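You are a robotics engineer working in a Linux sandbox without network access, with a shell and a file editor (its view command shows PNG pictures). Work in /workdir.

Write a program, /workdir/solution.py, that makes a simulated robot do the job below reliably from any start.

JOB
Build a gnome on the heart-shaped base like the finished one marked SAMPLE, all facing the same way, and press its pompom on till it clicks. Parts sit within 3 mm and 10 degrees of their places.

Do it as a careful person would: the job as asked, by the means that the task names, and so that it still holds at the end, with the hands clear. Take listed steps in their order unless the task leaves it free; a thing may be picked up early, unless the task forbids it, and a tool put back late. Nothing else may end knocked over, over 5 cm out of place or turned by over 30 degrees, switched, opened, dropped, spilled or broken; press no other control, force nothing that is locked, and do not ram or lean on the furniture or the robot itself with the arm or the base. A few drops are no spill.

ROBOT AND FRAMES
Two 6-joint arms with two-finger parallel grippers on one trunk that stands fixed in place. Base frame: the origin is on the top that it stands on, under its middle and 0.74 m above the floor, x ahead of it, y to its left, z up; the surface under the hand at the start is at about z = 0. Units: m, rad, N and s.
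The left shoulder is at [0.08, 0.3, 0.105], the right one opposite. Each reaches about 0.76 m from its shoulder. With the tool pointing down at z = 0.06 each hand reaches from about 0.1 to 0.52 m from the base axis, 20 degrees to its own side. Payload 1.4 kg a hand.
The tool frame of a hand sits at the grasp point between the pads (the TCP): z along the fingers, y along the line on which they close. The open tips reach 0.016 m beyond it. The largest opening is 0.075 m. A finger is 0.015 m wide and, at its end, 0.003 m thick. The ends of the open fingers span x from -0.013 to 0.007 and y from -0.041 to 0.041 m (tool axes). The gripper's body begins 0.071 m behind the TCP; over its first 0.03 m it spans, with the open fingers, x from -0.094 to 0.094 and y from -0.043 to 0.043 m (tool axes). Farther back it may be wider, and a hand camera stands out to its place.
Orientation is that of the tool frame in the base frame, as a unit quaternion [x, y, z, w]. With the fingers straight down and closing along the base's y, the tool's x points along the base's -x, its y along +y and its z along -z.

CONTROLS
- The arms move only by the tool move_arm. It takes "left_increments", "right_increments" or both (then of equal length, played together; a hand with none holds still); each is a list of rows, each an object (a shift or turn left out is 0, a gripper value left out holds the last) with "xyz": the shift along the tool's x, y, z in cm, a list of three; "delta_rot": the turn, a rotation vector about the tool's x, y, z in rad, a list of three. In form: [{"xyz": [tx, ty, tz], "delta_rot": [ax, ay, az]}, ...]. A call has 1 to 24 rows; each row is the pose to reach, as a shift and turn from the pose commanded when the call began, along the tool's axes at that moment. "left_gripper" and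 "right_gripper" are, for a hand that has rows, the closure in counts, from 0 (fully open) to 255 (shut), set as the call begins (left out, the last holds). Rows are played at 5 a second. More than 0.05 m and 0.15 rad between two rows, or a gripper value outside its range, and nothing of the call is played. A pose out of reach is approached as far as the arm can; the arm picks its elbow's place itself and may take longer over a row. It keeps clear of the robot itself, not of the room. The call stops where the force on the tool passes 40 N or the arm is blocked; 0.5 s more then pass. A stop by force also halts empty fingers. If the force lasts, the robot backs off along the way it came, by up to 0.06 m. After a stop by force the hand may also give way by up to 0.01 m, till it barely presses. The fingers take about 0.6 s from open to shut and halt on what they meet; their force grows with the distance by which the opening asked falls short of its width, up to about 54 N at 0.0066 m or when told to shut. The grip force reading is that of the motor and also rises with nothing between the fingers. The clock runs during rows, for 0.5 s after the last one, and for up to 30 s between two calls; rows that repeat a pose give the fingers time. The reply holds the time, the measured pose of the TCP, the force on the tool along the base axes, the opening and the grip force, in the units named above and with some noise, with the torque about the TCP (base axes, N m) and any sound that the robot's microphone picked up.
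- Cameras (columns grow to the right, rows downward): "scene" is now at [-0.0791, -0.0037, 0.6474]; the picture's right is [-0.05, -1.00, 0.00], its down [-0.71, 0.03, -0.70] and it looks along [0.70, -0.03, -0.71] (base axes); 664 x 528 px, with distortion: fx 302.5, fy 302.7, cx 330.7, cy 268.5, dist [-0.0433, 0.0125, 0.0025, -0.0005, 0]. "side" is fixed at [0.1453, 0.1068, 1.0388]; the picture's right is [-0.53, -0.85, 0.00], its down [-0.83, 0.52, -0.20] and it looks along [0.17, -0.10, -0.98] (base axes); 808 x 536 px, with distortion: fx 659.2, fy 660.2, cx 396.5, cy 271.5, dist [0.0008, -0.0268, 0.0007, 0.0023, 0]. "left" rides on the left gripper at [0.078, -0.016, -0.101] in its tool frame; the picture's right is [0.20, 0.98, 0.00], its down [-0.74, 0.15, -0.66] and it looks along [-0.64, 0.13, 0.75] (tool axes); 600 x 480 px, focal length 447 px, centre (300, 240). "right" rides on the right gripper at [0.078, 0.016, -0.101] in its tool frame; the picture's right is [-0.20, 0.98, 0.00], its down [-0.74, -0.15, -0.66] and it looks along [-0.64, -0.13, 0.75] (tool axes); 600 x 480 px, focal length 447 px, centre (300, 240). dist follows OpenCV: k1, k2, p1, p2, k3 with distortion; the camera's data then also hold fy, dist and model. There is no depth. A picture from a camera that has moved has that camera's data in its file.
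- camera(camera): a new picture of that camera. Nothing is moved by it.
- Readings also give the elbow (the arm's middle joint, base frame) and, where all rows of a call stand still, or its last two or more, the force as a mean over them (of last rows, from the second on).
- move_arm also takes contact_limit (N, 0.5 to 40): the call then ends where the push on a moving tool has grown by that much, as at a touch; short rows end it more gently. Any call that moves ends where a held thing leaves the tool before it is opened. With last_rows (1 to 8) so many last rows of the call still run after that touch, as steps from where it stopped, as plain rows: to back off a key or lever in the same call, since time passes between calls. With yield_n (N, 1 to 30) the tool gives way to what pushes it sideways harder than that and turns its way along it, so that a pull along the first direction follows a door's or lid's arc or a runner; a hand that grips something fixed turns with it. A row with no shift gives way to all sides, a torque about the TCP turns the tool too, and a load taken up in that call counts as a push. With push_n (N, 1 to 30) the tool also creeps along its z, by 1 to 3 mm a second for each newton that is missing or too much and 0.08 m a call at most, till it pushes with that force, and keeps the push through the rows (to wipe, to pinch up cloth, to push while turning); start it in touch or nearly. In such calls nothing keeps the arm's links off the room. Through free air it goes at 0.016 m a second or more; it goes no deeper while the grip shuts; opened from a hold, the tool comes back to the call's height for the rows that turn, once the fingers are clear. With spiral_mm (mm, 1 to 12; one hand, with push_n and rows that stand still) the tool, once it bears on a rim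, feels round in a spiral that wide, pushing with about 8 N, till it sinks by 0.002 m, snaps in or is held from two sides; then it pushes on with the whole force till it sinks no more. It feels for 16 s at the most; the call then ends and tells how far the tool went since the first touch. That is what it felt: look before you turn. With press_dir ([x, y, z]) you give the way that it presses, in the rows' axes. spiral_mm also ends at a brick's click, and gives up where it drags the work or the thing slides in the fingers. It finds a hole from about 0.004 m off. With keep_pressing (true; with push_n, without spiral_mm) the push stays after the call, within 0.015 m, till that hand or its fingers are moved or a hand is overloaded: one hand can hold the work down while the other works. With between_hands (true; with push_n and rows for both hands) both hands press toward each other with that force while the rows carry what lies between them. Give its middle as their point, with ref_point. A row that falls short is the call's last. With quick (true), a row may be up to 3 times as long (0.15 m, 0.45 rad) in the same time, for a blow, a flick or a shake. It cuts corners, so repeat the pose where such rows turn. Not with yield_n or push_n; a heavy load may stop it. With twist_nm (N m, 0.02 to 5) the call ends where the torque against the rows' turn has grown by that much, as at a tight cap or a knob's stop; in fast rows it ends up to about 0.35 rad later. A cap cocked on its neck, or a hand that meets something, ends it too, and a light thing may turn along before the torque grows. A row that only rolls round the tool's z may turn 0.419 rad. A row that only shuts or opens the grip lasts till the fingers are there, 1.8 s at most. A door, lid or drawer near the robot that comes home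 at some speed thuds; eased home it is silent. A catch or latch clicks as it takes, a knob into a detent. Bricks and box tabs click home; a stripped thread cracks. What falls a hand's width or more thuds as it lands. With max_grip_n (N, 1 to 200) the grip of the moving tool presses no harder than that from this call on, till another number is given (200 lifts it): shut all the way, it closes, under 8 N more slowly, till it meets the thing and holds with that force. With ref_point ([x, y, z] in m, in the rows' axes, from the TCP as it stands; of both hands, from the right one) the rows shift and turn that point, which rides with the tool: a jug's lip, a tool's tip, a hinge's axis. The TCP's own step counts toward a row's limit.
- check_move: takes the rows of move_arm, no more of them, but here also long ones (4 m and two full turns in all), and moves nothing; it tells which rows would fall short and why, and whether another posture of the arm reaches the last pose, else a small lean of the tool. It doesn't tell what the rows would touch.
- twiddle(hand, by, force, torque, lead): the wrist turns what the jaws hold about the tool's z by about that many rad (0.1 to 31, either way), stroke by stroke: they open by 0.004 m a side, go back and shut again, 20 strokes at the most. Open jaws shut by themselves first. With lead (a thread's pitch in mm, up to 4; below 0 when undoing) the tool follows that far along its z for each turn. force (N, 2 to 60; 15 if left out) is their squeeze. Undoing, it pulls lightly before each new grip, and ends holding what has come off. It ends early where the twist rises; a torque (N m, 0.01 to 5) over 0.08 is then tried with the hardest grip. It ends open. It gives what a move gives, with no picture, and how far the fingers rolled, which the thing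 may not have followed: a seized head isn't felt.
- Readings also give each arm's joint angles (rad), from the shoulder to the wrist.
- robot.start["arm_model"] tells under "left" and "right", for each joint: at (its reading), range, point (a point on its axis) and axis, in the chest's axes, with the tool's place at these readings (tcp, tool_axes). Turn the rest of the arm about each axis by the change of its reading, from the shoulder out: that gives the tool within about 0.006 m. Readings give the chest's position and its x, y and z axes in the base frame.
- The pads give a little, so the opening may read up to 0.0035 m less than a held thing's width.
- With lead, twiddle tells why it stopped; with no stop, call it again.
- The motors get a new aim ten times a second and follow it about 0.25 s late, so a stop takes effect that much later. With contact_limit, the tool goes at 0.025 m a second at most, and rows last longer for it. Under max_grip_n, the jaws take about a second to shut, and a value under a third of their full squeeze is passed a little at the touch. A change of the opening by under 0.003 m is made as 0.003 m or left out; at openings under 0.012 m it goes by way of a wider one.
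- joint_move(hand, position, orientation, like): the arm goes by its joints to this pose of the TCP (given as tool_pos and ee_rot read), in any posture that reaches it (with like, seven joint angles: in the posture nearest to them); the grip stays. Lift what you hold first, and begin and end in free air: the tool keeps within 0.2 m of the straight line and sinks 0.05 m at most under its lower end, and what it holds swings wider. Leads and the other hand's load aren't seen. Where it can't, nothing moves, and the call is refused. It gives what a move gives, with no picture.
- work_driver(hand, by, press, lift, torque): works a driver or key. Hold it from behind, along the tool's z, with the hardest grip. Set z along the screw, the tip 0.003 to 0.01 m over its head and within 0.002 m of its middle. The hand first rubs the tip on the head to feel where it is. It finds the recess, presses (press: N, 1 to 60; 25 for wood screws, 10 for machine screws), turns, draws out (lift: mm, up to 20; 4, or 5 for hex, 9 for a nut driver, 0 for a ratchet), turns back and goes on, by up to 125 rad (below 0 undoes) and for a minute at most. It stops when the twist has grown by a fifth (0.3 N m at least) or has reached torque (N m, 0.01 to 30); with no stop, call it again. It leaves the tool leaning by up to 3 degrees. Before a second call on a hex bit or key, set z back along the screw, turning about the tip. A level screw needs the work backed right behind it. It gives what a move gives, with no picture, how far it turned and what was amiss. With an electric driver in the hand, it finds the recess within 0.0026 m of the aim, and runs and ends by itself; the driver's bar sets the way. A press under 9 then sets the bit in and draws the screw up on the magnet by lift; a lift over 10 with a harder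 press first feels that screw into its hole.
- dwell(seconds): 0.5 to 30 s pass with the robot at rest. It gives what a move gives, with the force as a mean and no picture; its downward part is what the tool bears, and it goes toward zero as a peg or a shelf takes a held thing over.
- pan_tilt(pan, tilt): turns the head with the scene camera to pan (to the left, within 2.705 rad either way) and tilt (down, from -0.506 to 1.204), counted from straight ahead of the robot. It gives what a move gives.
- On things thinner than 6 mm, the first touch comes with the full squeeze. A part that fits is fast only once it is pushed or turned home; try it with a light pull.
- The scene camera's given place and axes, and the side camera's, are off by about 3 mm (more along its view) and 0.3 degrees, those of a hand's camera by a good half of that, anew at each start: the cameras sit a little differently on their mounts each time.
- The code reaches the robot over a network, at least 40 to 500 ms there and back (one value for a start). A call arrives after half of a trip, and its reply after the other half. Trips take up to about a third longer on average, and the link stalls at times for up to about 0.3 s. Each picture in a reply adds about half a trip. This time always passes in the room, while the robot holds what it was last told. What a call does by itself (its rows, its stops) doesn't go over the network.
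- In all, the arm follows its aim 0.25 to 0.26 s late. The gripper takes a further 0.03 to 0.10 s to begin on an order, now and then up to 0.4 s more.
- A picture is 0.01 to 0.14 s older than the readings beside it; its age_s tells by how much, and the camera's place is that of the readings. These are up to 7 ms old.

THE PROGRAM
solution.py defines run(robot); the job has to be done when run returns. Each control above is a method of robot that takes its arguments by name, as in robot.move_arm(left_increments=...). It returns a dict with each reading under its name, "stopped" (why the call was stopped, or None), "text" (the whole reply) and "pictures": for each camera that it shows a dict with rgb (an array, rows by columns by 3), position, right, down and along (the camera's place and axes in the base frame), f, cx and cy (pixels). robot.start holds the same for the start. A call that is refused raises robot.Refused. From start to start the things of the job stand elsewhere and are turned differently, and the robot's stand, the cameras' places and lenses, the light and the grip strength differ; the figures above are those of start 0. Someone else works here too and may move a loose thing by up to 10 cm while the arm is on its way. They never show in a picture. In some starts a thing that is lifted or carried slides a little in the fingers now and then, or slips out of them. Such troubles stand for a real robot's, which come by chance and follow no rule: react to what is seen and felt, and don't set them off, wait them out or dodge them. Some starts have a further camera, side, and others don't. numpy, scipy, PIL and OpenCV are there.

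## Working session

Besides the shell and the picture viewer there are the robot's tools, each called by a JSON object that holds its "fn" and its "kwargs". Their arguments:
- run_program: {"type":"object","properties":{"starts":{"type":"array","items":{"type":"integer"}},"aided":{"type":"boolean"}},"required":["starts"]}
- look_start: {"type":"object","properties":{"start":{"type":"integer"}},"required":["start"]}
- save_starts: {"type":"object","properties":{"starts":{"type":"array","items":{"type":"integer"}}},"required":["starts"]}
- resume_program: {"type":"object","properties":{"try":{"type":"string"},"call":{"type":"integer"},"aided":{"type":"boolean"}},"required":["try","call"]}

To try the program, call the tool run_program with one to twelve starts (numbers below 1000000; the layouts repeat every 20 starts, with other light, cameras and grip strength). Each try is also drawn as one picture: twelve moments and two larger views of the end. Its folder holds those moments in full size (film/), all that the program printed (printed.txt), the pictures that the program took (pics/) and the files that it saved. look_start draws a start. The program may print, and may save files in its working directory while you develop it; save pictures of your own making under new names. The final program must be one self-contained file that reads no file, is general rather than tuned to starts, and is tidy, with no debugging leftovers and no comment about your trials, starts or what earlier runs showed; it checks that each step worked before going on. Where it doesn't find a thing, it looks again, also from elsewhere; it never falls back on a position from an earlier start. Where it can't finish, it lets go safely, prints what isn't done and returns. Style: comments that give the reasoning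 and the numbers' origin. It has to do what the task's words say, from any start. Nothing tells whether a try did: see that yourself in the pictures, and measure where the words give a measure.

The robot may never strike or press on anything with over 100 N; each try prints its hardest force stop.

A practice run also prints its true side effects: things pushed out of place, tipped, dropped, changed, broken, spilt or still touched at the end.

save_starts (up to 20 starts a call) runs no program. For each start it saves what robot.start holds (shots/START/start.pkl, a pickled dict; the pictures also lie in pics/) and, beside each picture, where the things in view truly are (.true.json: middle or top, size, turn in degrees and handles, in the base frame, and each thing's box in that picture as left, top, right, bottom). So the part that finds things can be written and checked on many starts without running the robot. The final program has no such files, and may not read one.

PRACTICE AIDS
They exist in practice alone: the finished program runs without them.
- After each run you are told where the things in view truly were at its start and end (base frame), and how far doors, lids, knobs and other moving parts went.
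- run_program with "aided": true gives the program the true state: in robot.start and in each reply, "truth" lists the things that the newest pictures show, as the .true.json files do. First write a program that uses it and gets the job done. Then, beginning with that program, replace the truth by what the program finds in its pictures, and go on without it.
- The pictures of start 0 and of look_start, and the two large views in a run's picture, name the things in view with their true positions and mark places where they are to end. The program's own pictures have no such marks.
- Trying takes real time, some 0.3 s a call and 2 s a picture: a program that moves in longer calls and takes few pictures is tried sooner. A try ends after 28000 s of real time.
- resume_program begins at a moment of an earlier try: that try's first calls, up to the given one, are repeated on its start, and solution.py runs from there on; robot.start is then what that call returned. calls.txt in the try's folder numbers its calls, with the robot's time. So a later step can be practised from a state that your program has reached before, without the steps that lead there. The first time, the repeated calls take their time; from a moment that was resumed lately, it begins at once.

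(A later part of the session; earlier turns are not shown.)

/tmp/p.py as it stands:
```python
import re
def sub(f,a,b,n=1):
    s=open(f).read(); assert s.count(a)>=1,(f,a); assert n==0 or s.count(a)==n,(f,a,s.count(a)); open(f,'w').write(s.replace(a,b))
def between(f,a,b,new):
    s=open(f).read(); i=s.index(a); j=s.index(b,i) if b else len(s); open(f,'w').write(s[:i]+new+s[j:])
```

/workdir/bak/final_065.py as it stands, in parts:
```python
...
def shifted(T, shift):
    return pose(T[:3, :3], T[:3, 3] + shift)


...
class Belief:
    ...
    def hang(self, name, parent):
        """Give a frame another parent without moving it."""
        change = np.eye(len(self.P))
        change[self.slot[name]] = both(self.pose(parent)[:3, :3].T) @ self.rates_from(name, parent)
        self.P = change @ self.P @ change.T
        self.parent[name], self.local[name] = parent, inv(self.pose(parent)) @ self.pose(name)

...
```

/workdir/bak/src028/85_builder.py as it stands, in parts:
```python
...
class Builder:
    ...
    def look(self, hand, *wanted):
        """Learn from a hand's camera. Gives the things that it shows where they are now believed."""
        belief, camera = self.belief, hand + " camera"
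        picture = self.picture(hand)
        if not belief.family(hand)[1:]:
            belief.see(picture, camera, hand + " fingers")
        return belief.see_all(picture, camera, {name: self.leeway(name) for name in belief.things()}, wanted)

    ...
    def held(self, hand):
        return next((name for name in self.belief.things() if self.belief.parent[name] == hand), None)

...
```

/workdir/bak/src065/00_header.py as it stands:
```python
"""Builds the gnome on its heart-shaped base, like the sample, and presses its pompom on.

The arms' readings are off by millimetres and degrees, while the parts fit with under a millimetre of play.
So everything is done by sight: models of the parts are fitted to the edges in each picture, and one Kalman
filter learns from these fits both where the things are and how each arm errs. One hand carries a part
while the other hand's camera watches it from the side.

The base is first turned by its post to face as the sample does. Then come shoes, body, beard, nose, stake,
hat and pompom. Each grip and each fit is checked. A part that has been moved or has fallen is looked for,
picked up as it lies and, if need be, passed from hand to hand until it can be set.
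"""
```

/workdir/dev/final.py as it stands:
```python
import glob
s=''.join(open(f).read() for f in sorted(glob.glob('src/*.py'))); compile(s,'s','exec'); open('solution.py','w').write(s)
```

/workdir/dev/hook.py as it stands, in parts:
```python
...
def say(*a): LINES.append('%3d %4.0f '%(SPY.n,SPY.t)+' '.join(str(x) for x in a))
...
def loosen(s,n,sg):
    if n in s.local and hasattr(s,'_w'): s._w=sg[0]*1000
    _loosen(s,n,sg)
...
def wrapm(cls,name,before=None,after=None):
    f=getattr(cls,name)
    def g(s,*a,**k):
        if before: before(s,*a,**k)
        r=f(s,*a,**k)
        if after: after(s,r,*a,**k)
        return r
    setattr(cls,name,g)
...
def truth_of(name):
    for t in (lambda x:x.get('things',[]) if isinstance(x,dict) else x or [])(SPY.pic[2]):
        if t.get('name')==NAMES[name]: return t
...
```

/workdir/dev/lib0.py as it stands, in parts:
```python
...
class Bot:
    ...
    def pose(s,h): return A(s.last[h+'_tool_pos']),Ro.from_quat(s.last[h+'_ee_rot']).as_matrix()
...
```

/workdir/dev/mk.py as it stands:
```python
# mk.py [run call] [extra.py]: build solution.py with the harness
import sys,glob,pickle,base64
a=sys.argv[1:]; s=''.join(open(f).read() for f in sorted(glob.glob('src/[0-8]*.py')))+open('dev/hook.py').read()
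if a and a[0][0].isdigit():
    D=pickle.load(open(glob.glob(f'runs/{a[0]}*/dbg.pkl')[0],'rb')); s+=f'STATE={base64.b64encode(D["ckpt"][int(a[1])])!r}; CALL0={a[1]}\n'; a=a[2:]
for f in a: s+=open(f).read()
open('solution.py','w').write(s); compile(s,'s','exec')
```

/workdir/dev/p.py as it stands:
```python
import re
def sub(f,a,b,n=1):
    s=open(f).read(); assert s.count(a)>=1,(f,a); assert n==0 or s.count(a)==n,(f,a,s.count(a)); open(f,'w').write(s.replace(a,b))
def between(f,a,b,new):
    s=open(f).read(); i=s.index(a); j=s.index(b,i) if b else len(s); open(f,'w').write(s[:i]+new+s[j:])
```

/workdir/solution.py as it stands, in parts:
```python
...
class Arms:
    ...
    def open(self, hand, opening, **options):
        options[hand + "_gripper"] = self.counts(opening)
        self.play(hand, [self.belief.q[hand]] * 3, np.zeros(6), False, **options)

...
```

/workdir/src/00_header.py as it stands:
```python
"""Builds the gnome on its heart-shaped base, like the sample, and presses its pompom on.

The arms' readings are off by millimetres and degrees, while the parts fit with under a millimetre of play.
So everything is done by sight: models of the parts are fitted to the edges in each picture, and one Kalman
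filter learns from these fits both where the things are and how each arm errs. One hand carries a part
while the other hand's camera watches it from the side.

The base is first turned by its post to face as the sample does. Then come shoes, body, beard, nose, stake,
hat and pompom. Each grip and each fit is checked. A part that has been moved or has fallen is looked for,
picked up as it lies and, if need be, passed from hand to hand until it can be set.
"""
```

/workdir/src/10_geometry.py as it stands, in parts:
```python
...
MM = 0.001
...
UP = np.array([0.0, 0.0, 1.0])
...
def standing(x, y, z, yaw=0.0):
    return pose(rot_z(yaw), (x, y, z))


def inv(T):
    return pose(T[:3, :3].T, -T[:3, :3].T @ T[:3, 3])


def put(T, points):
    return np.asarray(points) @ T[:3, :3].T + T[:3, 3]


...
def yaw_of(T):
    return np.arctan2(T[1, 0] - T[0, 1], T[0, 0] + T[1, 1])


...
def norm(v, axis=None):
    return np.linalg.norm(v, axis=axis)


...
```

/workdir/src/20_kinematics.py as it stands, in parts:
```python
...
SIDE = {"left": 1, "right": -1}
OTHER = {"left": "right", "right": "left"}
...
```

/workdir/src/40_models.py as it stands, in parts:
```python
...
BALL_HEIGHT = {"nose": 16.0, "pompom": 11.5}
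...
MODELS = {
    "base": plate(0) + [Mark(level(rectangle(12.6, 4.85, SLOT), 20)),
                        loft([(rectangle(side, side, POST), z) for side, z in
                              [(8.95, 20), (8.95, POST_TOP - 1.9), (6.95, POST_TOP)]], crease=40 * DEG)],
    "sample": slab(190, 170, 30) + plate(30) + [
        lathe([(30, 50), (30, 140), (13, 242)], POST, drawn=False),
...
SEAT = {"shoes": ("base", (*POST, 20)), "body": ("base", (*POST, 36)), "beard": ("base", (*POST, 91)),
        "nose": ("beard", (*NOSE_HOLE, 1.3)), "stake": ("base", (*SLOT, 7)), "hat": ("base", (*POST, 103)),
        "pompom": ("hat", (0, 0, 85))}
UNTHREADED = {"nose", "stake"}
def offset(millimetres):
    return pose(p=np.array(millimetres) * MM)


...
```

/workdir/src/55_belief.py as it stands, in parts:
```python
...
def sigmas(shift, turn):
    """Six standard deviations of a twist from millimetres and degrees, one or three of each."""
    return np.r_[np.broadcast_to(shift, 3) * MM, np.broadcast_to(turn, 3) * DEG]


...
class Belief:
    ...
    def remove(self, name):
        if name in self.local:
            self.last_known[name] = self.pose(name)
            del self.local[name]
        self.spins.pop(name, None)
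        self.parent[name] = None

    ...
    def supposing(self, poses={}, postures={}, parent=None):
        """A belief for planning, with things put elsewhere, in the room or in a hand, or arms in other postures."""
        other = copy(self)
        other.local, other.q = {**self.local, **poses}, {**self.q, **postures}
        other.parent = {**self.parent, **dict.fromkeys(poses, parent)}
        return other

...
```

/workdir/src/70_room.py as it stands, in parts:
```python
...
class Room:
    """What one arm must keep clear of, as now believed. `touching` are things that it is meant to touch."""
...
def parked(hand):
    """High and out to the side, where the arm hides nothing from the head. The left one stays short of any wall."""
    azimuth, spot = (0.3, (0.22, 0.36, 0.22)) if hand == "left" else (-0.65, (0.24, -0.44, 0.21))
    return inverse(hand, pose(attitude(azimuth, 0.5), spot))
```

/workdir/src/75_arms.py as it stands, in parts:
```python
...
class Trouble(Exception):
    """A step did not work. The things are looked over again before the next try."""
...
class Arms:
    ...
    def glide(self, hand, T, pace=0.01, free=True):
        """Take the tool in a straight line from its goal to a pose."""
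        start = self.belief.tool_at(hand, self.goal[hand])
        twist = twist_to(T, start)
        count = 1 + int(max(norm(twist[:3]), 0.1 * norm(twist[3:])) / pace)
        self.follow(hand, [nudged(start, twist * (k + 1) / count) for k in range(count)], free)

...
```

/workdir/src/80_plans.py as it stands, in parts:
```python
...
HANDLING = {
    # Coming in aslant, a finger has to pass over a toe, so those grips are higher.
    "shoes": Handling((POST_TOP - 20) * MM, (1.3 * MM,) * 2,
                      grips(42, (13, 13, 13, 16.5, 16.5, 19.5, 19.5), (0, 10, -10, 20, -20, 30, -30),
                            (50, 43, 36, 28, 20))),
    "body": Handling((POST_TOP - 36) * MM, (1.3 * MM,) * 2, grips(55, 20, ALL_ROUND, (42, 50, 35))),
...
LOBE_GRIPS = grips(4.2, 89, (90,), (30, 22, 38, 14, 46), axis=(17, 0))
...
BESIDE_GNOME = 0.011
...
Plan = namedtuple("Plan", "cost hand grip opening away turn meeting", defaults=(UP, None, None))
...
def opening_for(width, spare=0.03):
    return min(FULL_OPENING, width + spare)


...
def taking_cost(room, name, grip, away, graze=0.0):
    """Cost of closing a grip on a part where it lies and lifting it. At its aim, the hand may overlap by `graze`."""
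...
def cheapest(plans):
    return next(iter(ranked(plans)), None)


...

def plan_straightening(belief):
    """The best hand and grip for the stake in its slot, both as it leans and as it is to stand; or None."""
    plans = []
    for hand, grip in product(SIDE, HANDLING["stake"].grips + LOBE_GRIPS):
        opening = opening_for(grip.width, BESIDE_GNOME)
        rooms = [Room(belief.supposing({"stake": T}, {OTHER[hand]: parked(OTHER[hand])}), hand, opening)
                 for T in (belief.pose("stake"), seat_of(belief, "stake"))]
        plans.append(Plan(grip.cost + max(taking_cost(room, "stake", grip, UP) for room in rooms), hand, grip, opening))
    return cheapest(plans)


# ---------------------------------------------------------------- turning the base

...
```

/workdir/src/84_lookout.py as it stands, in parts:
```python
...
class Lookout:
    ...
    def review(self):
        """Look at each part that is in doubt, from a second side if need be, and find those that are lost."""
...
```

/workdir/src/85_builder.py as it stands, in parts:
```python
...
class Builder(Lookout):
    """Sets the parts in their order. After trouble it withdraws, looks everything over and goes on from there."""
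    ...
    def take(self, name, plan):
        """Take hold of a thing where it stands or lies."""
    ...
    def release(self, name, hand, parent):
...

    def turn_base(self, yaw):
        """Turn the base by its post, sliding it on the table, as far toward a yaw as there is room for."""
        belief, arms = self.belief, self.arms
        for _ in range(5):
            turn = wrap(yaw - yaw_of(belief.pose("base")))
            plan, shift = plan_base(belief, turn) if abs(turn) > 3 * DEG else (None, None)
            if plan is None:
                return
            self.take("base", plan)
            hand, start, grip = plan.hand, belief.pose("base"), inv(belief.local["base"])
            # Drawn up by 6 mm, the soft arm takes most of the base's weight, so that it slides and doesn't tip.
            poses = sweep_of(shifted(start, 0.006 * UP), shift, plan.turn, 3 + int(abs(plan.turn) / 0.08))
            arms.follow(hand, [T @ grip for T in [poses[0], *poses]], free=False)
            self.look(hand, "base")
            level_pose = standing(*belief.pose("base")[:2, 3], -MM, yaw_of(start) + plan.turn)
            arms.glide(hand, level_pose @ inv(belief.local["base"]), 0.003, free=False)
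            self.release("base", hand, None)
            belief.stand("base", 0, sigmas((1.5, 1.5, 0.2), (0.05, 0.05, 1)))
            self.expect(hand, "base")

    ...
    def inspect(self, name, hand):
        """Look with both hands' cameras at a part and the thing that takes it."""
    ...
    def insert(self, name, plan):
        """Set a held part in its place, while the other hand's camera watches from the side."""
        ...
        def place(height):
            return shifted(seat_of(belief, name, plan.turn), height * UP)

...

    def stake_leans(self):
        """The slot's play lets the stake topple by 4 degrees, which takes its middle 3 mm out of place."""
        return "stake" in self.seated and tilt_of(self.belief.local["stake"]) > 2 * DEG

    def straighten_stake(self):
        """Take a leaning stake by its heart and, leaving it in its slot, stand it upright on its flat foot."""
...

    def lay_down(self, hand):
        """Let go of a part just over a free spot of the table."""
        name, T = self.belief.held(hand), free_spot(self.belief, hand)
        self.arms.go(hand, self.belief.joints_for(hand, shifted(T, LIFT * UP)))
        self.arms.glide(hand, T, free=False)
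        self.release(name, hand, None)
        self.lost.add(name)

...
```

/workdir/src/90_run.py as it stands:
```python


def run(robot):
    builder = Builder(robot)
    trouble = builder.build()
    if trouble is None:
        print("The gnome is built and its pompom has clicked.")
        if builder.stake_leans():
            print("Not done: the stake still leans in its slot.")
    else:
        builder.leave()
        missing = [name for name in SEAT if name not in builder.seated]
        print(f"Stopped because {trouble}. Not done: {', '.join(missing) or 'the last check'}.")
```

```bash
cd /workdir && grep -n "CORES =" -B2 -A5 src/*.py | head -30; grep -n "^ROUND" src/*.py; grep -n "stake_leans\|straighten" src/*.py dev/hook.py; python3 - <<'E'
import sys; sys.path.insert(0,'dev')
from p import *
between('src/80_plans.py','def plan_straightening(belief):','# ---------------------------------------------------------------- turning the base','''def home_of(belief, name):
    """Where a seated part would be if the fit under it had no play either. A ball keeps its turn."""
    base, (parent, spot) = belief.pose("base"), SEAT[name]
    below = pose() if parent == "base" else offset(SEAT[parent][1])
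    turn = yaw_of(inv(base) @ belief.pose(name)) if name in BALL_HEIGHT else 0
    return base @ below @ offset(spot) @ standing(0, 0, 0, turn)


def astray(belief, name):
    """How far to the side of its home the middle of a seated part is."""
    heights = np.vstack([piece.points for piece in MODELS[name]])[:, 2]
    middle = (heights.min() + heights.max()) / 2 * UP
    return norm((put(belief.pose(name), middle) - put(home_of(belief, name), middle))[:2])


def plan_straightening(belief, name):
    """The best hand and grip for a seated part, both as it is and as it should be; or None."""
    plans = []
    for hand, grip in product(SIDE, HANDLING[name].grips + LOBE_GRIPS * (name == "stake")):
        opening = opening_for(grip.width, BESIDE_GNOME)
        rooms = [Room(belief.supposing({name: T}, {OTHER[hand]: parked(OTHER[hand])}), hand, opening)
                 for T in (belief.pose(name), home_of(belief, name))]
        plans.append(Plan(grip.cost + max(taking_cost(room, name, grip, UP) for room in rooms), hand, grip, opening))
    return cheapest(plans)


''')
between('src/85_builder.py','    def stake_leans(self):','    def lay_down(self, hand):','''    def allow_play(self, name):
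        """Allow for what a part's release may have done to it, and to the things under it."""
        belief = self.belief
        belief.loosen("base", sigmas((1, 1, 0), (0, 0, 1)))
        if name == "stake":
            belief.loosen(name, sigmas(0, (3, 0.4, 0)))
        if name == "nose":
            belief.loosen(name, sigmas((1.2, 0, 0), 0))
            belief.loosen("beard", sigmas(0, (0, 0, 2)))

    def straighten(self):
        """Put right what the play of a fit has let stray, without taking the part out.

        The stake can topple by 4 degrees in its slot, and the beard can swing the nose by 5 degrees round the post.
        Either takes the part's middle 3 mm out of place, so from 1.7 mm on it is gripped and moved back.
        """
        belief = self.belief
        for name in sorted(UNTHREADED & self.seated):
            while astray(belief, name) > 1.7 * MM and self.straightenings[name] < 5:
                plan = None if any(belief.held(hand) for hand in SIDE) else plan_straightening(belief, name)
                if plan is None:
                    break
                self.straightenings[name] += 1
                self.take(name, plan)
                self.seated.remove(name)
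                home = inv(belief.pose("base")) @ home_of(belief, name)
                self.arms.glide(plan.hand, belief.pose("base") @ home @ inv(belief.local[name]), 0.003, free=False)
                self.release(name, plan.hand, "base")
                belief.place(name, "base", home, SEATED)
                if name == "nose":
                    belief.place("beard", "base", offset(SEAT["beard"][1]), SEATED)
                self.allow_play(name)
                self.seated.add(name)
                self.unsure.add(name)
                self.look(plan.hand, name)
                self.review()
                if name not in self.seated:
                    raise Trouble(f"the {name} has left its place")

''')
E
sed -n '/def insert/,/def press/p' src/85_builder.py | tail -22
```

```text
src/60_search.py-30-}
src/60_search.py-31-# The middle of what has a part's colour, and a radius in millimetres that has it from any side.
src/60_search.py:32:CORES = {name: (np.array(core) * MM, radius) for name, core, radius in (
src/60_search.py-33-    ("shoes", (0, -12, 8), 15), ("body", (0, 0, 26), 18), ("beard", (0, -14, 0), 14), ("nose", (0, 0, 16), 5),
src/60_search.py-34-    ("stake", (0, 0, 85), 13), ("hat", (0, 0, 28), 15), ("pompom", (0, 0, 11.5), 7))}
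src/60_search.py-35-ROUND = ("body", "nose", "hat", "pompom")
src/60_search.py-36-# A wall stands on the left, beyond the arm. Until it is seen, it is taken to be this near.
src/60_search.py-37-NEAREST_WALL = 0.46
src/60_search.py:35:ROUND = ("body", "nose", "hat", "pompom")
src/80_plans.py:182:def plan_straightening(belief):
src/85_builder.py:14:        self.straightenings = 0
src/85_builder.py:233:    def stake_leans(self):
src/85_builder.py:237:    def straighten_stake(self):
src/85_builder.py:240:        while self.stake_leans() and self.straightenings < 5 and not any(belief.held(hand) for hand in SIDE):
src/85_builder.py:241:            plan = plan_straightening(belief)
src/85_builder.py:244:            self.straightenings += 1
src/85_builder.py:317:                self.straighten_stake()
src/85_builder.py:326:        self.straighten_stake()
src/90_run.py:8:        if builder.stake_leans():
dev/hook.py:97:    b.__dict__.update(dict(vain_searches=0,first_colours={},unsure=set(),ways_out={},straightenings=0),**S['rest']); b.arms.clicked=False; v=Picture(dict(rgb=np.zeros((480,600,3),np.uint8),f=447,cx=300,cy=240,right=[1,0,0],down=[0,1,0],along=[0,0,1],position=[0,0,0])); b.latest=dict(left=v,right=v)
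        self.inspect(name, hand)
        self.enter(name, hand, place)
        drop = lowest_release(Room(belief, hand, touching=[name], loaded=False), tool(0), entry) or 0
        while miss(drop)[2] > 0.002:
            before = miss(drop)[2]
            arms.glide(hand, tool(drop + max(0, before - 0.025)), 0.006, free=before > 0.025)
            if before - miss(drop)[2] < min(0.5 * before, 0.008):
                break
        belief.loosen("base", sigmas((1, 1, 0), (0, 0, 1)))
        self.inspect(name, hand)
        if name == "pompom":
            self.press(hand)
        self.release(name, hand, "base")
        belief.place(name, "base", inv(belief.pose("base")) @ place(0), sigmas((0.3, 0.3, 0.2), (0.3, 0.3, 2)))
        belief.loosen("base", sigmas((1, 1, 0), (0, 0, 1)))
        self.seated.add(name)
        self.inspect(name, hand)
        if name != "pompom" and not self.sits(name):
            self.seated.remove(name)
            raise Trouble(f"the {name} hasn't gone home")

    def press(self, hand):
```

```bash
cd /workdir && python3 - <<'E'
import sys; sys.path.insert(0,'dev')
from p import *
f='src/85_builder.py'
between(f,'    def allow_play(self, name):','    def lay_down(self, hand):','''    def straighten(self):
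        """Put right what the play of a fit has let stray, without taking the part out.

        The stake can topple by 4 degrees in its slot, and the beard can swing the nose by 5 degrees round the post.
        Either takes the part's middle 3 mm out of place, so from 1.7 mm on it is gripped and moved back.
        """
        belief = self.belief
        for name in sorted(UNTHREADED & self.seated):
            while astray(belief, name) > 1.7 * MM and self.straightenings[name] < 5:
                plan = None if any(belief.held(hand) for hand in SIDE) else plan_straightening(belief, name)
                if plan is None:
                    break
                self.straightenings[name] += 1
                self.take(name, plan)
                self.seated.remove(name)
                self.arms.glide(plan.hand, home_of(belief, name) @ inv(belief.local[name]), 0.003, free=False)
                if name == "nose":
                    belief.local["beard"] = offset(SEAT["beard"][1])
                self.leave_seated(name, plan.hand, 0)
                self.unsure.add(name)
                self.look(plan.hand, name)
                self.review()
                if name not in self.seated:
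                    raise Trouble(f"the {name} has left its place")

''')
sub(f,'''        self.release(name, hand, "base")
        belief.place(name, "base", inv(belief.pose("base")) @ place(0), sigmas((0.3, 0.3, 0.2), (0.3, 0.3, 2)))
        belief.loosen("base", sigmas((1, 1, 0), (0, 0, 1)))
        self.seated.add(name)
        self.inspect(name, hand)
''','''        self.leave_seated(name, hand, plan.turn)
        self.inspect(name, hand)
''')
sub(f,'''    def turn_base(self, yaw):
''','''    def leave_seated(self, name, hand, turn):
        """Let go of a part in its place. That may shift the base, swing the beard or topple the stake."""
        belief, (parent, spot) = self.belief, SEAT[name]
        self.release(name, hand, "base")
        belief.loosen("base", sigmas((1, 1, 0), (0, 0, 1)))
        if name == "nose":
            belief.loosen("beard", sigmas(0, (0, 0, 2)))
        lean = (3, 0.5) if name == "stake" else (0.3, 0.3)
        belief.place(name, parent, offset(spot) @ standing(0, 0, 0, turn), sigmas((0.3, 0.3, 0.2), (*lean, 2)))
        belief.hang(name, "base")
        self.seated.add(name)

    def turn_base(self, yaw):
''')
sub(f,'self.straightenings = 0','self.straightenings = dict.fromkeys(UNTHREADED, 0)')
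sub(f,'self.straighten_stake()','self.straighten()',2)
sub('src/90_run.py','''        if builder.stake_leans():
            print("Not done: the stake still leans in its slot.")
''','''        for name in sorted(UNTHREADED):
            if astray(builder.belief, name) > 2.7 * MM:
                print(f"Not done: the {name} sits askew, {astray(builder.belief, name) / MM:.1f} mm from its place.")
''')
sub('dev/hook.py','straightenings=0),','straightenings=dict.fromkeys(UNTHREADED,0)),')
E
cat > dev/s_swing.py <<'E'
# full build; before the stake is fetched, swing the beard on purpose by the nose and let the program straighten it
ROUNDS=[4]
def true_swing():
    a,b,n=truth_of('beard'),truth_of('base'),truth_of('nose')
    if not(a and b and n): return '?'
    y=np.radians(b['yaw']); d=np.array(n['centre'][:2])-b['centre'][:2]
    return '%+d deg %+.1f mm'%((a['yaw']-b['yaw']+180)%360-180,(np.cos(y)*d[0]+np.sin(y)*d[1])*1e3+14)
_fetch=Builder.fetch
def fetch(b,name):
    B,A=b.belief,b.arms
    while name=='stake' and ROUNDS[0]>0 and not any(B.held(h) for h in SIDE):
        ROUNDS[0]-=1; k=ROUNDS[0]; t=time.process_time()
        plan=plan_straightening(B,'nose'); t=time.process_time()-t
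        if plan is None: say('== RESULT no plan'); break
        hand=plan.hand; b.take('nose',plan); b.seated.discard('nose')
        A.glide(hand,shifted(home_of(B,'nose'),B.pose('base')[:3,0]*(-1)**k*0.0032)@inv(B.local['nose']),0.003,free=False)
        B.local['beard']=offset(SEAT['beard'][1]); b.leave_seated('nose',hand,0); b.look(hand,'nose')
        t0='seen %.1f true %s'%(astray(B,'nose')/MM,true_swing()); b.straightenings['nose']=0; b.straighten()
        say('== RESULT',t0,'-> tries',b.straightenings['nose'],'seen %.1f'%(astray(B,'nose')/MM),'true',true_swing(),'plan %.0fs'%t); b.straightenings['nose']=0
    return _fetch(b,name)
Builder.fetch=fetch
wrapm(Builder,'insert',after=lambda b,r,n,p:say('== ASTRAY',n,*['%s %.1f'%(m,astray(b.belief,m)/MM) for m in sorted(UNTHREADED&b.seated)],true_swing()))
E
python3 dev/mk.py dev/s_swing.py; awk 'length>120' src/*.py | wc -l
```

```text
0
```

{"fn": "run_program", "kwargs": {"starts": [93,79,81,96,90], "aided": true}}

```text
start 93: the program ran to its end; ended at 953 s after 516 calls; force stops 0; side effects: none; picture: runs/066_start93/film.png
truly, at the start (base frame, m): gnome base middle [0.316, 0.003, 0.064], turned 49.0 degrees; gnome shoe block middle [0.297, 0.355, 0.023], turned -90.0 degrees; gnome body middle [0.395, 0.265, 0.043], turned -90.0 degrees; gnome beard middle [0.395, 0.355, 0.052], turned -90.0 degrees; gnome nose middle [0.196, 0.176, 0.013], turned 39.0 degrees; gnome hat middle [0.382, -0.32, 0.075], turned -81.0 degrees; heart stake middle [0.387, -0.219, 0.054], turned -81.0 degrees; pink pompom middle [0.272, -0.261, 0.04], turned -81.0 degrees; beard board middle [0.345, 0.31, 0.041], turned -90.0 degrees; hat board middle [0.32, -0.274, 0.014], turned -81.0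 degrees; sample gnome middle [0.564, -0.187, 0.121], turned -84.0 degrees
truly, at the end (base frame, m): gnome base middle [0.316, 0.002, 0.064], turned -85.0 degrees; gnome shoe block middle [0.32, 0.017, 0.028], turned -85.0 degrees; gnome body middle [0.332, 0.018, 0.064], turned -85.0 degrees; gnome beard middle [0.323, 0.016, 0.074], turned -82.0 degrees; gnome nose middle [0.3, 0.013, 0.105], turned 39.0 degrees; gnome hat middle [0.332, 0.018, 0.15], turned -87.0 degrees; heart stake middle [0.35, -0.047, 0.058], turned -85.0 degrees; pink pompom middle [0.332, 0.018, 0.2], turned -54.0 degrees; beard board middle [0.345, 0.31, 0.041], turned -90.0 degrees; hat board middle [0.32, -0.274, 0.014], turned -81.0 degrees
516  952 == END None

start 79: the program ran to its end; ended at 910 s after 568 calls; force stops 0; side effects: none; picture: runs/066_start79/film.png
truly, at the start (base frame, m): gnome base middle [0.312, -0.039, 0.064], turned 37.0 degrees; gnome shoe block middle [0.247, 0.355, 0.023], turned -90.0 degrees; gnome body middle [0.345, 0.265, 0.043], turned -90.0 degrees; gnome beard middle [0.345, 0.355, 0.052], turned -90.0 degrees; gnome nose middle [0.231, 0.115, 0.013], turned 17.0 degrees; gnome hat middle [0.303, -0.429, 0.075], turned -122.0 degrees; heart stake middle [0.372, -0.354, 0.054], turned -122.0 degrees; pink pompom middle [0.257, -0.312, 0.04], turned -122.0 degrees; beard board middle [0.295, 0.31, 0.041], turned -90.0 degrees; hat board middle [0.285, -0.353, 0.014], turned -122.0 degrees; sample gnome middle [0.528, -0.224, 0.121], turned -89.0 degrees
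truly, at the end (base frame, m): gnome base middle [0.31, -0.04, 0.064], turned -90.0 degrees; gnome shoe block middle [0.315, -0.025, 0.028], turned -91.0 degrees; gnome body middle [0.328, -0.026, 0.064], turned -90.0 degrees; gnome beard middle [0.318, -0.026, 0.074], turned -88.0 degrees; gnome nose middle [0.295, -0.026, 0.105], turned 137.0 degrees; gnome hat middle [0.328, -0.025, 0.15], turned -90.0 degrees; heart stake middle [0.34, -0.092, 0.058], turned -90.0 degrees; pink pompom middle [0.328, -0.025, 0.2], turned -46.0 degrees; beard board middle [0.295, 0.31, 0.041], turned -90.0 degrees; hat board middle [0.285, -0.353, 0.014], turned -122.0 degrees; sample gnome middle [0.528, -0.224, 0.121], turned -89.0 degrees
568  910 == END None

start 81: the program ran to its end; ended at 760 s after 450 calls; force stops 0; side effects: none; picture: runs/066_start81/film.png
truly, at the start (base frame, m): gnome base middle [0.259, -0.074, 0.064], turned 165.0 degrees; gnome shoe block middle [0.247, 0.255, 0.023], turned -90.0 degrees; gnome body middle [0.345, 0.165, 0.043], turned -90.0 degrees; gnome beard middle [0.345, 0.255, 0.052], turned -90.0 degrees; gnome nose middle [0.24, 0.165, 0.02], turned -90.0 degrees; gnome hat middle [0.332, -0.426, 0.075], turned -89.0 degrees; heart stake middle [0.35, -0.325, 0.054], turned -89.0 degrees; pink pompom middle [0.231, -0.352, 0.04], turned -89.0 degrees; sample gnome middle [0.522, -0.329, 0.121], turned -73.0 degrees; beard board middle [0.295, 0.21, 0.041], turned -90.0 degrees; hat board middle [0.276, -0.371, 0.014], turned -89.0 degrees
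truly, at the end (base frame, m): gnome base middle [0.261, -0.073, 0.064], turned -74.0 degrees; gnome shoe block middle [0.262, -0.058, 0.028], turned -76.0 degrees; gnome body middle [0.274, -0.055, 0.064], turned -76.0 degrees; gnome beard middle [0.265, -0.058, 0.074], turned -72.0 degrees; gnome nose middle [0.243, -0.065, 0.105], turned -119.0 degrees; gnome hat middle [0.274, -0.055, 0.15], turned -74.0 degrees; heart stake middle [0.303, -0.115, 0.058], turned -73.0 degrees; pink pompom middle [0.274, -0.055, 0.2], turned 0.0 degrees; hat board middle [0.276, -0.371, 0.014], turned -89.0 degrees; beard board middle [0.294, 0.211, 0.041], turned -90.0 degrees; sample gnome middle [0.522, -0.329, 0.121], turned -73.0 degrees
450  760 == END None

start 96: the program ran to its end; ended at 901 s after 551 calls; force stops 0; side effects: none; picture: runs/066_start96/film.png
truly, at the start (base frame, m): gnome base middle [0.353, -0.159, 0.064], turned 67.0 degrees; gnome shoe block middle [0.296, 0.261, 0.023], turned -102.0 degrees; gnome body middle [0.373, 0.152, 0.043], turned -102.0 degrees; gnome beard middle [0.392, 0.24, 0.052], turned -102.0 degrees; gnome nose middle [0.31, -0.012, 0.013], turned 117.0 degrees; gnome hat middle [0.397, -0.489, 0.075], turned -95.0 degrees; heart stake middle [0.424, -0.391, 0.054], turned -95.0 degrees; pink pompom middle [0.303, -0.406, 0.04], turned -95.0 degrees; beard board middle [0.333, 0.207, 0.041], turned -102.0 degrees; hat board middle [0.347, -0.429, 0.014], turned -95.0 degrees; sample gnome middle [0.621, -0.215, 0.121], turned -84.0 degrees
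truly, at the end (base frame, m): gnome base middle [0.359, -0.157, 0.064], turned -84.0 degrees; gnome shoe block middle [0.363, -0.143, 0.028], turned -84.0 degrees; gnome body middle [0.375, -0.141, 0.064], turned -83.0 degrees; gnome beard middle [0.366, -0.142, 0.074], turned -84.0 degrees; gnome nose middle [0.342, -0.145, 0.105], turned 92.0 degrees; gnome hat middle [0.376, -0.141, 0.15], turned -82.0 degrees; heart stake middle [0.394, -0.205, 0.058], turned -84.0 degrees; pink pompom middle [0.376, -0.141, 0.2], turned -56.0 degrees; hat board middle [0.347, -0.429, 0.014], turned -95.0 degrees; beard board middle [0.333, 0.207, 0.041], turned -102.0 degrees
551  900 == END None

start 90: the program ran to its end; ended at 834 s after 450 calls; force stops 0; side effects: none; picture: runs/066_start90/film.png
truly, at the start (base frame, m): gnome base middle [0.25, -0.113, 0.064], turned -67.0 degrees; gnome shoe block middle [0.255, 0.315, 0.023], turned -96.0 degrees; gnome body middle [0.342, 0.215, 0.043], turned -96.0 degrees; gnome beard middle [0.352, 0.304, 0.052], turned -96.0 degrees; gnome nose middle [0.238, 0.226, 0.02], turned -96.0 degrees; gnome hat middle [0.354, -0.448, 0.075], turned -88.0 degrees; heart stake middle [0.371, -0.348, 0.054], turned -88.0 degrees; pink pompom middle [0.252, -0.376, 0.04], turned -88.0 degrees; beard board middle [0.297, 0.265, 0.041], turned -96.0 degrees; sample gnome middle [0.507, -0.238, 0.121], turned -91.0 degrees; hat board middle [0.298, -0.395, 0.014], turned -88.0 degrees
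truly, at the end (base frame, m): gnome base middle [0.253, -0.111, 0.064], turned -91.0 degrees; gnome shoe block middle [0.259, -0.097, 0.028], turned -90.0 degrees; gnome body middle [0.271, -0.097, 0.064], turned -90.0 degrees; gnome beard middle [0.261, -0.098, 0.074], turned -88.0 degrees; gnome nose middle [0.238, -0.099, 0.105], turned -118.0 degrees; gnome hat middle [0.271, -0.098, 0.15], turned -92.0 degrees; heart stake middle [0.283, -0.163, 0.058], turned -90.0 degrees; pink pompom middle [0.271, -0.098, 0.2], turned -2.0 degrees; hat board middle [0.298, -0.395, 0.014], turned -88.0 degrees; beard board middle [0.297, 0.265, 0.041], turned -96.0 degrees; sample gnome middle [0.507, -0.238, 0.121], turned -91.0 degrees
450  834 == END None
```

```bash
cd /workdir && for d in runs/066_*; do echo "# $d"; grep -h "RESULT\|ASTRAY \(nose\|stake\|pompom\)\|TROUBLE\|Traceback" $d/log.txt | sed 's/== //'; done; python3 dev/t66.py 066
```

```text
# runs/066_start79
249  444 ASTRAY nose nose 0.5 +0 deg -1.0 mm
327  572 RESULT seen 1.9 true -3 deg -2.0 mm -> tries 3 seen 1.5 true -3 deg -2.0 mm plan 2s
344  594 RESULT seen 1.6 true +3 deg +1.0 mm -> tries 0 seen 1.6 true +3 deg +1.0 mm plan 2s
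412  698 RESULT seen 3.2 true -5 deg -4.0 mm -> tries 3 seen 1.7 true -4 deg -2.0 mm plan 1s
427  717 RESULT seen 1.2 true +2 deg +1.0 mm -> tries 0 seen 1.2 true +2 deg +1.0 mm plan 2s
484  788 ASTRAY stake nose 1.1 stake 0.3 +2 deg +1.0 mm
563  892 ASTRAY pompom nose 1.2 stake 0.3 +2 deg -0.0 mm
# runs/066_start81
197  347 ASTRAY nose nose 0.3 +0 deg +0.4 mm
215  388 RESULT seen 1.4 true -2 deg -1.5 mm -> tries 0 seen 1.4 true -2 deg -1.5 mm plan 1s
243  431 RESULT seen 2.3 true +4 deg +2.3 mm -> tries 1 seen 0.2 true +0 deg +0.4 mm plan 2s
278  483 RESULT seen 2.3 true -4 deg -2.8 mm -> tries 1 seen 0.3 true -1 deg +0.1 mm plan 1s
326  555 RESULT seen 3.1 true +6 deg +3.3 mm -> tries 2 seen 1.5 true +2 deg +1.6 mm plan 2s
369  620 ASTRAY stake nose 1.6 stake 0.4 +2 deg +1.6 mm
446  744 ASTRAY pompom nose 1.5 stake 0.4 +2 deg +1.3 mm
# runs/066_start90
208  402 ASTRAY nose nose 0.5 -1 deg +0.0 mm
275  522 RESULT seen 2.9 true -5 deg -3.0 mm -> tries 3 seen 1.4 true -3 deg -1.0 mm plan 1s
305  570 RESULT seen 2.4 true +4 deg +3.0 mm -> tries 1 seen 0.5 true +0 deg +0.0 mm plan 1s
319  593 RESULT seen 0.7 true -2 deg -1.0 mm -> tries 0 seen 0.7 true -2 deg -1.0 mm plan 2s
335  620 RESULT seen 1.4 true +2 deg +2.0 mm -> tries 0 seen 1.4 true +2 deg +2.0 mm plan 2s
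371  684 ASTRAY stake nose 1.7 stake 0.3 +2 deg +2.0 mm
445  816 ASTRAY pompom nose 1.6 stake 0.3 +3 deg +2.3 mm
# runs/066_start93
277  556 ASTRAY nose nose 0.2 -1 deg +0.4 mm
310  613 RESULT seen 1.8 true -4 deg -1.6 mm -> tries 1 seen 0.7 true +0 deg -0.3 mm plan 2s
326  645 RESULT seen 1.2 true +3 deg +1.6 mm -> tries 0 seen 1.2 true +3 deg +1.6 mm plan 2s
340  665 RESULT seen 1.6 true -2 deg -1.3 mm -> tries 0 seen 1.6 true -2 deg -1.3 mm plan 2s
377  735 RESULT seen 2.4 true +4 deg +2.7 mm -> tries 1 seen 1.2 true +3 deg +1.7 mm plan 1s
433  811 ASTRAY stake nose 1.3 stake 0.4 +3 deg +1.7 mm
511  936 ASTRAY pompom nose 1.4 stake 0.3 +3 deg +1.6 mm
# runs/066_start96
284  546 ASTRAY nose nose 2.2 -3 deg -2.7 mm
346  630 RESULT seen 1.1 true -2 deg -1.7 mm -> tries 0 seen 1.1 true -2 deg -1.7 mm plan 1s
363  652 RESULT seen 1.5 true +2 deg +1.3 mm -> tries 0 seen 1.5 true +2 deg +1.3 mm plan 1s
382  676 RESULT seen 0.3 true +0 deg +0.3 mm -> tries 0 seen 0.3 true +0 deg +0.3 mm plan 1s
418  720 RESULT seen 2.2 true +3 deg +2.3 mm -> tries 1 seen 0.1 true +0 deg +0.4 mm plan 1s
460  774 ASTRAY stake nose 0.2 stake 0.2 +0 deg +0.4 mm
546  885 ASTRAY pompom nose 0.2 stake 0.1 +0 deg +0.3 mm
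066_79 |held foot y +0.4 z +0.6 grip y +0.5 lean +0.0 t0(+1) |after lean +0.2 t0(-0) |end lean -0.2 t0
066_81 |held foot y -0.9 z +0.2 grip y -1.2 lean -0.2 t1(-1) |after lean -0.4 t0(-0) |end lean -0.5 t1 t0
066_90 |held foot y -0.8 z +0.7 grip y -0.8 lean +0.0 t0(-1) |after lean +0.3 t0(-0) |end lean +0.1 t0
066_93 |held foot y -1.8 z +0.6 grip y -1.3 lean +0.3 t1(+0) |after lean +0.5 t0(+0) |end lean +0.1 t1 t0
066_96 |held foot y -0.7 z +0.4 grip y -0.9 lean -0.1 t0(-1) |after lean +0.1 t0(-0) |end lean -0.1 t0
```

```bash
cd /workdir && python3 - <<'E'
import sys; sys.path.insert(0,'dev')
from p import *
sub('src/00_header.py','''hat and pompom. Each grip and each fit is checked. A part that has been moved or has fallen is looked for,
picked up as it lies and, if need be, passed from hand to hand until it can be set.
''','''hat and pompom. Each grip and each fit is checked, and a stake or nose that sits askew is put straight.
A part that has been moved or has fallen is looked for, picked up as it lies and, if need be, passed
from hand to hand until it can be set.
''')
E
python3 dev/final.py && md5sum solution.py && awk 'length>120' solution.py | wc -l && cp solution.py bak/final_067.py && cp -r src bak/src067; python3 - <<'E'
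import ast,builtins,re
s=open('/workdir/solution.py').read(); t=ast.parse(s)
defs={n.name for n in ast.walk(t) if isinstance(n,(ast.FunctionDef,ast.ClassDef))}|{x.id for n in t.body if isinstance(n,ast.Assign) for x in ast.walk(n) if isinstance(x,ast.Name) and isinstance(x.ctx,ast.Store)}
print('unused:',[d for d in defs if len(re.findall(r'\b'+d+r'\b',s))<2])
E
grep -n -i "\btrial\b\|\bruns\b\|start [0-9]\|debug\|TODO\|print(" solution.py
```

```text
557bf0a2b85260c3f679b3b20f13a9b8  solution.py
0
unused: []
988:            trial, picture.tied = deepcopy(self), set()
989:            merits = {name: trial.see(picture, camera, name, leeways[name]) for name in sorted(order, key=first.__ne__)}
991:            trials.append((score - 0.03 * len(trials), trial, {name for name in order if merits[name]}))
994:        _, trial, seen = max(trials, key=lambda trial: trial[0], default=(0, self, set()))
995:        self.__dict__ = trial.__dict__
1468:    `goal` is the posture meant. `command` runs ahead of it by the lag; rows count from there.
2756:        print("The gnome is built and its pompom has clicked.")
2759:                print(f"Not done: the {name} sits askew, {astray(builder.belief, name) / MM:.1f} mm from its place.")
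2763:        print(f"Stopped because {trouble}. Not done: {', '.join(missing) or 'the last check'}.")
```

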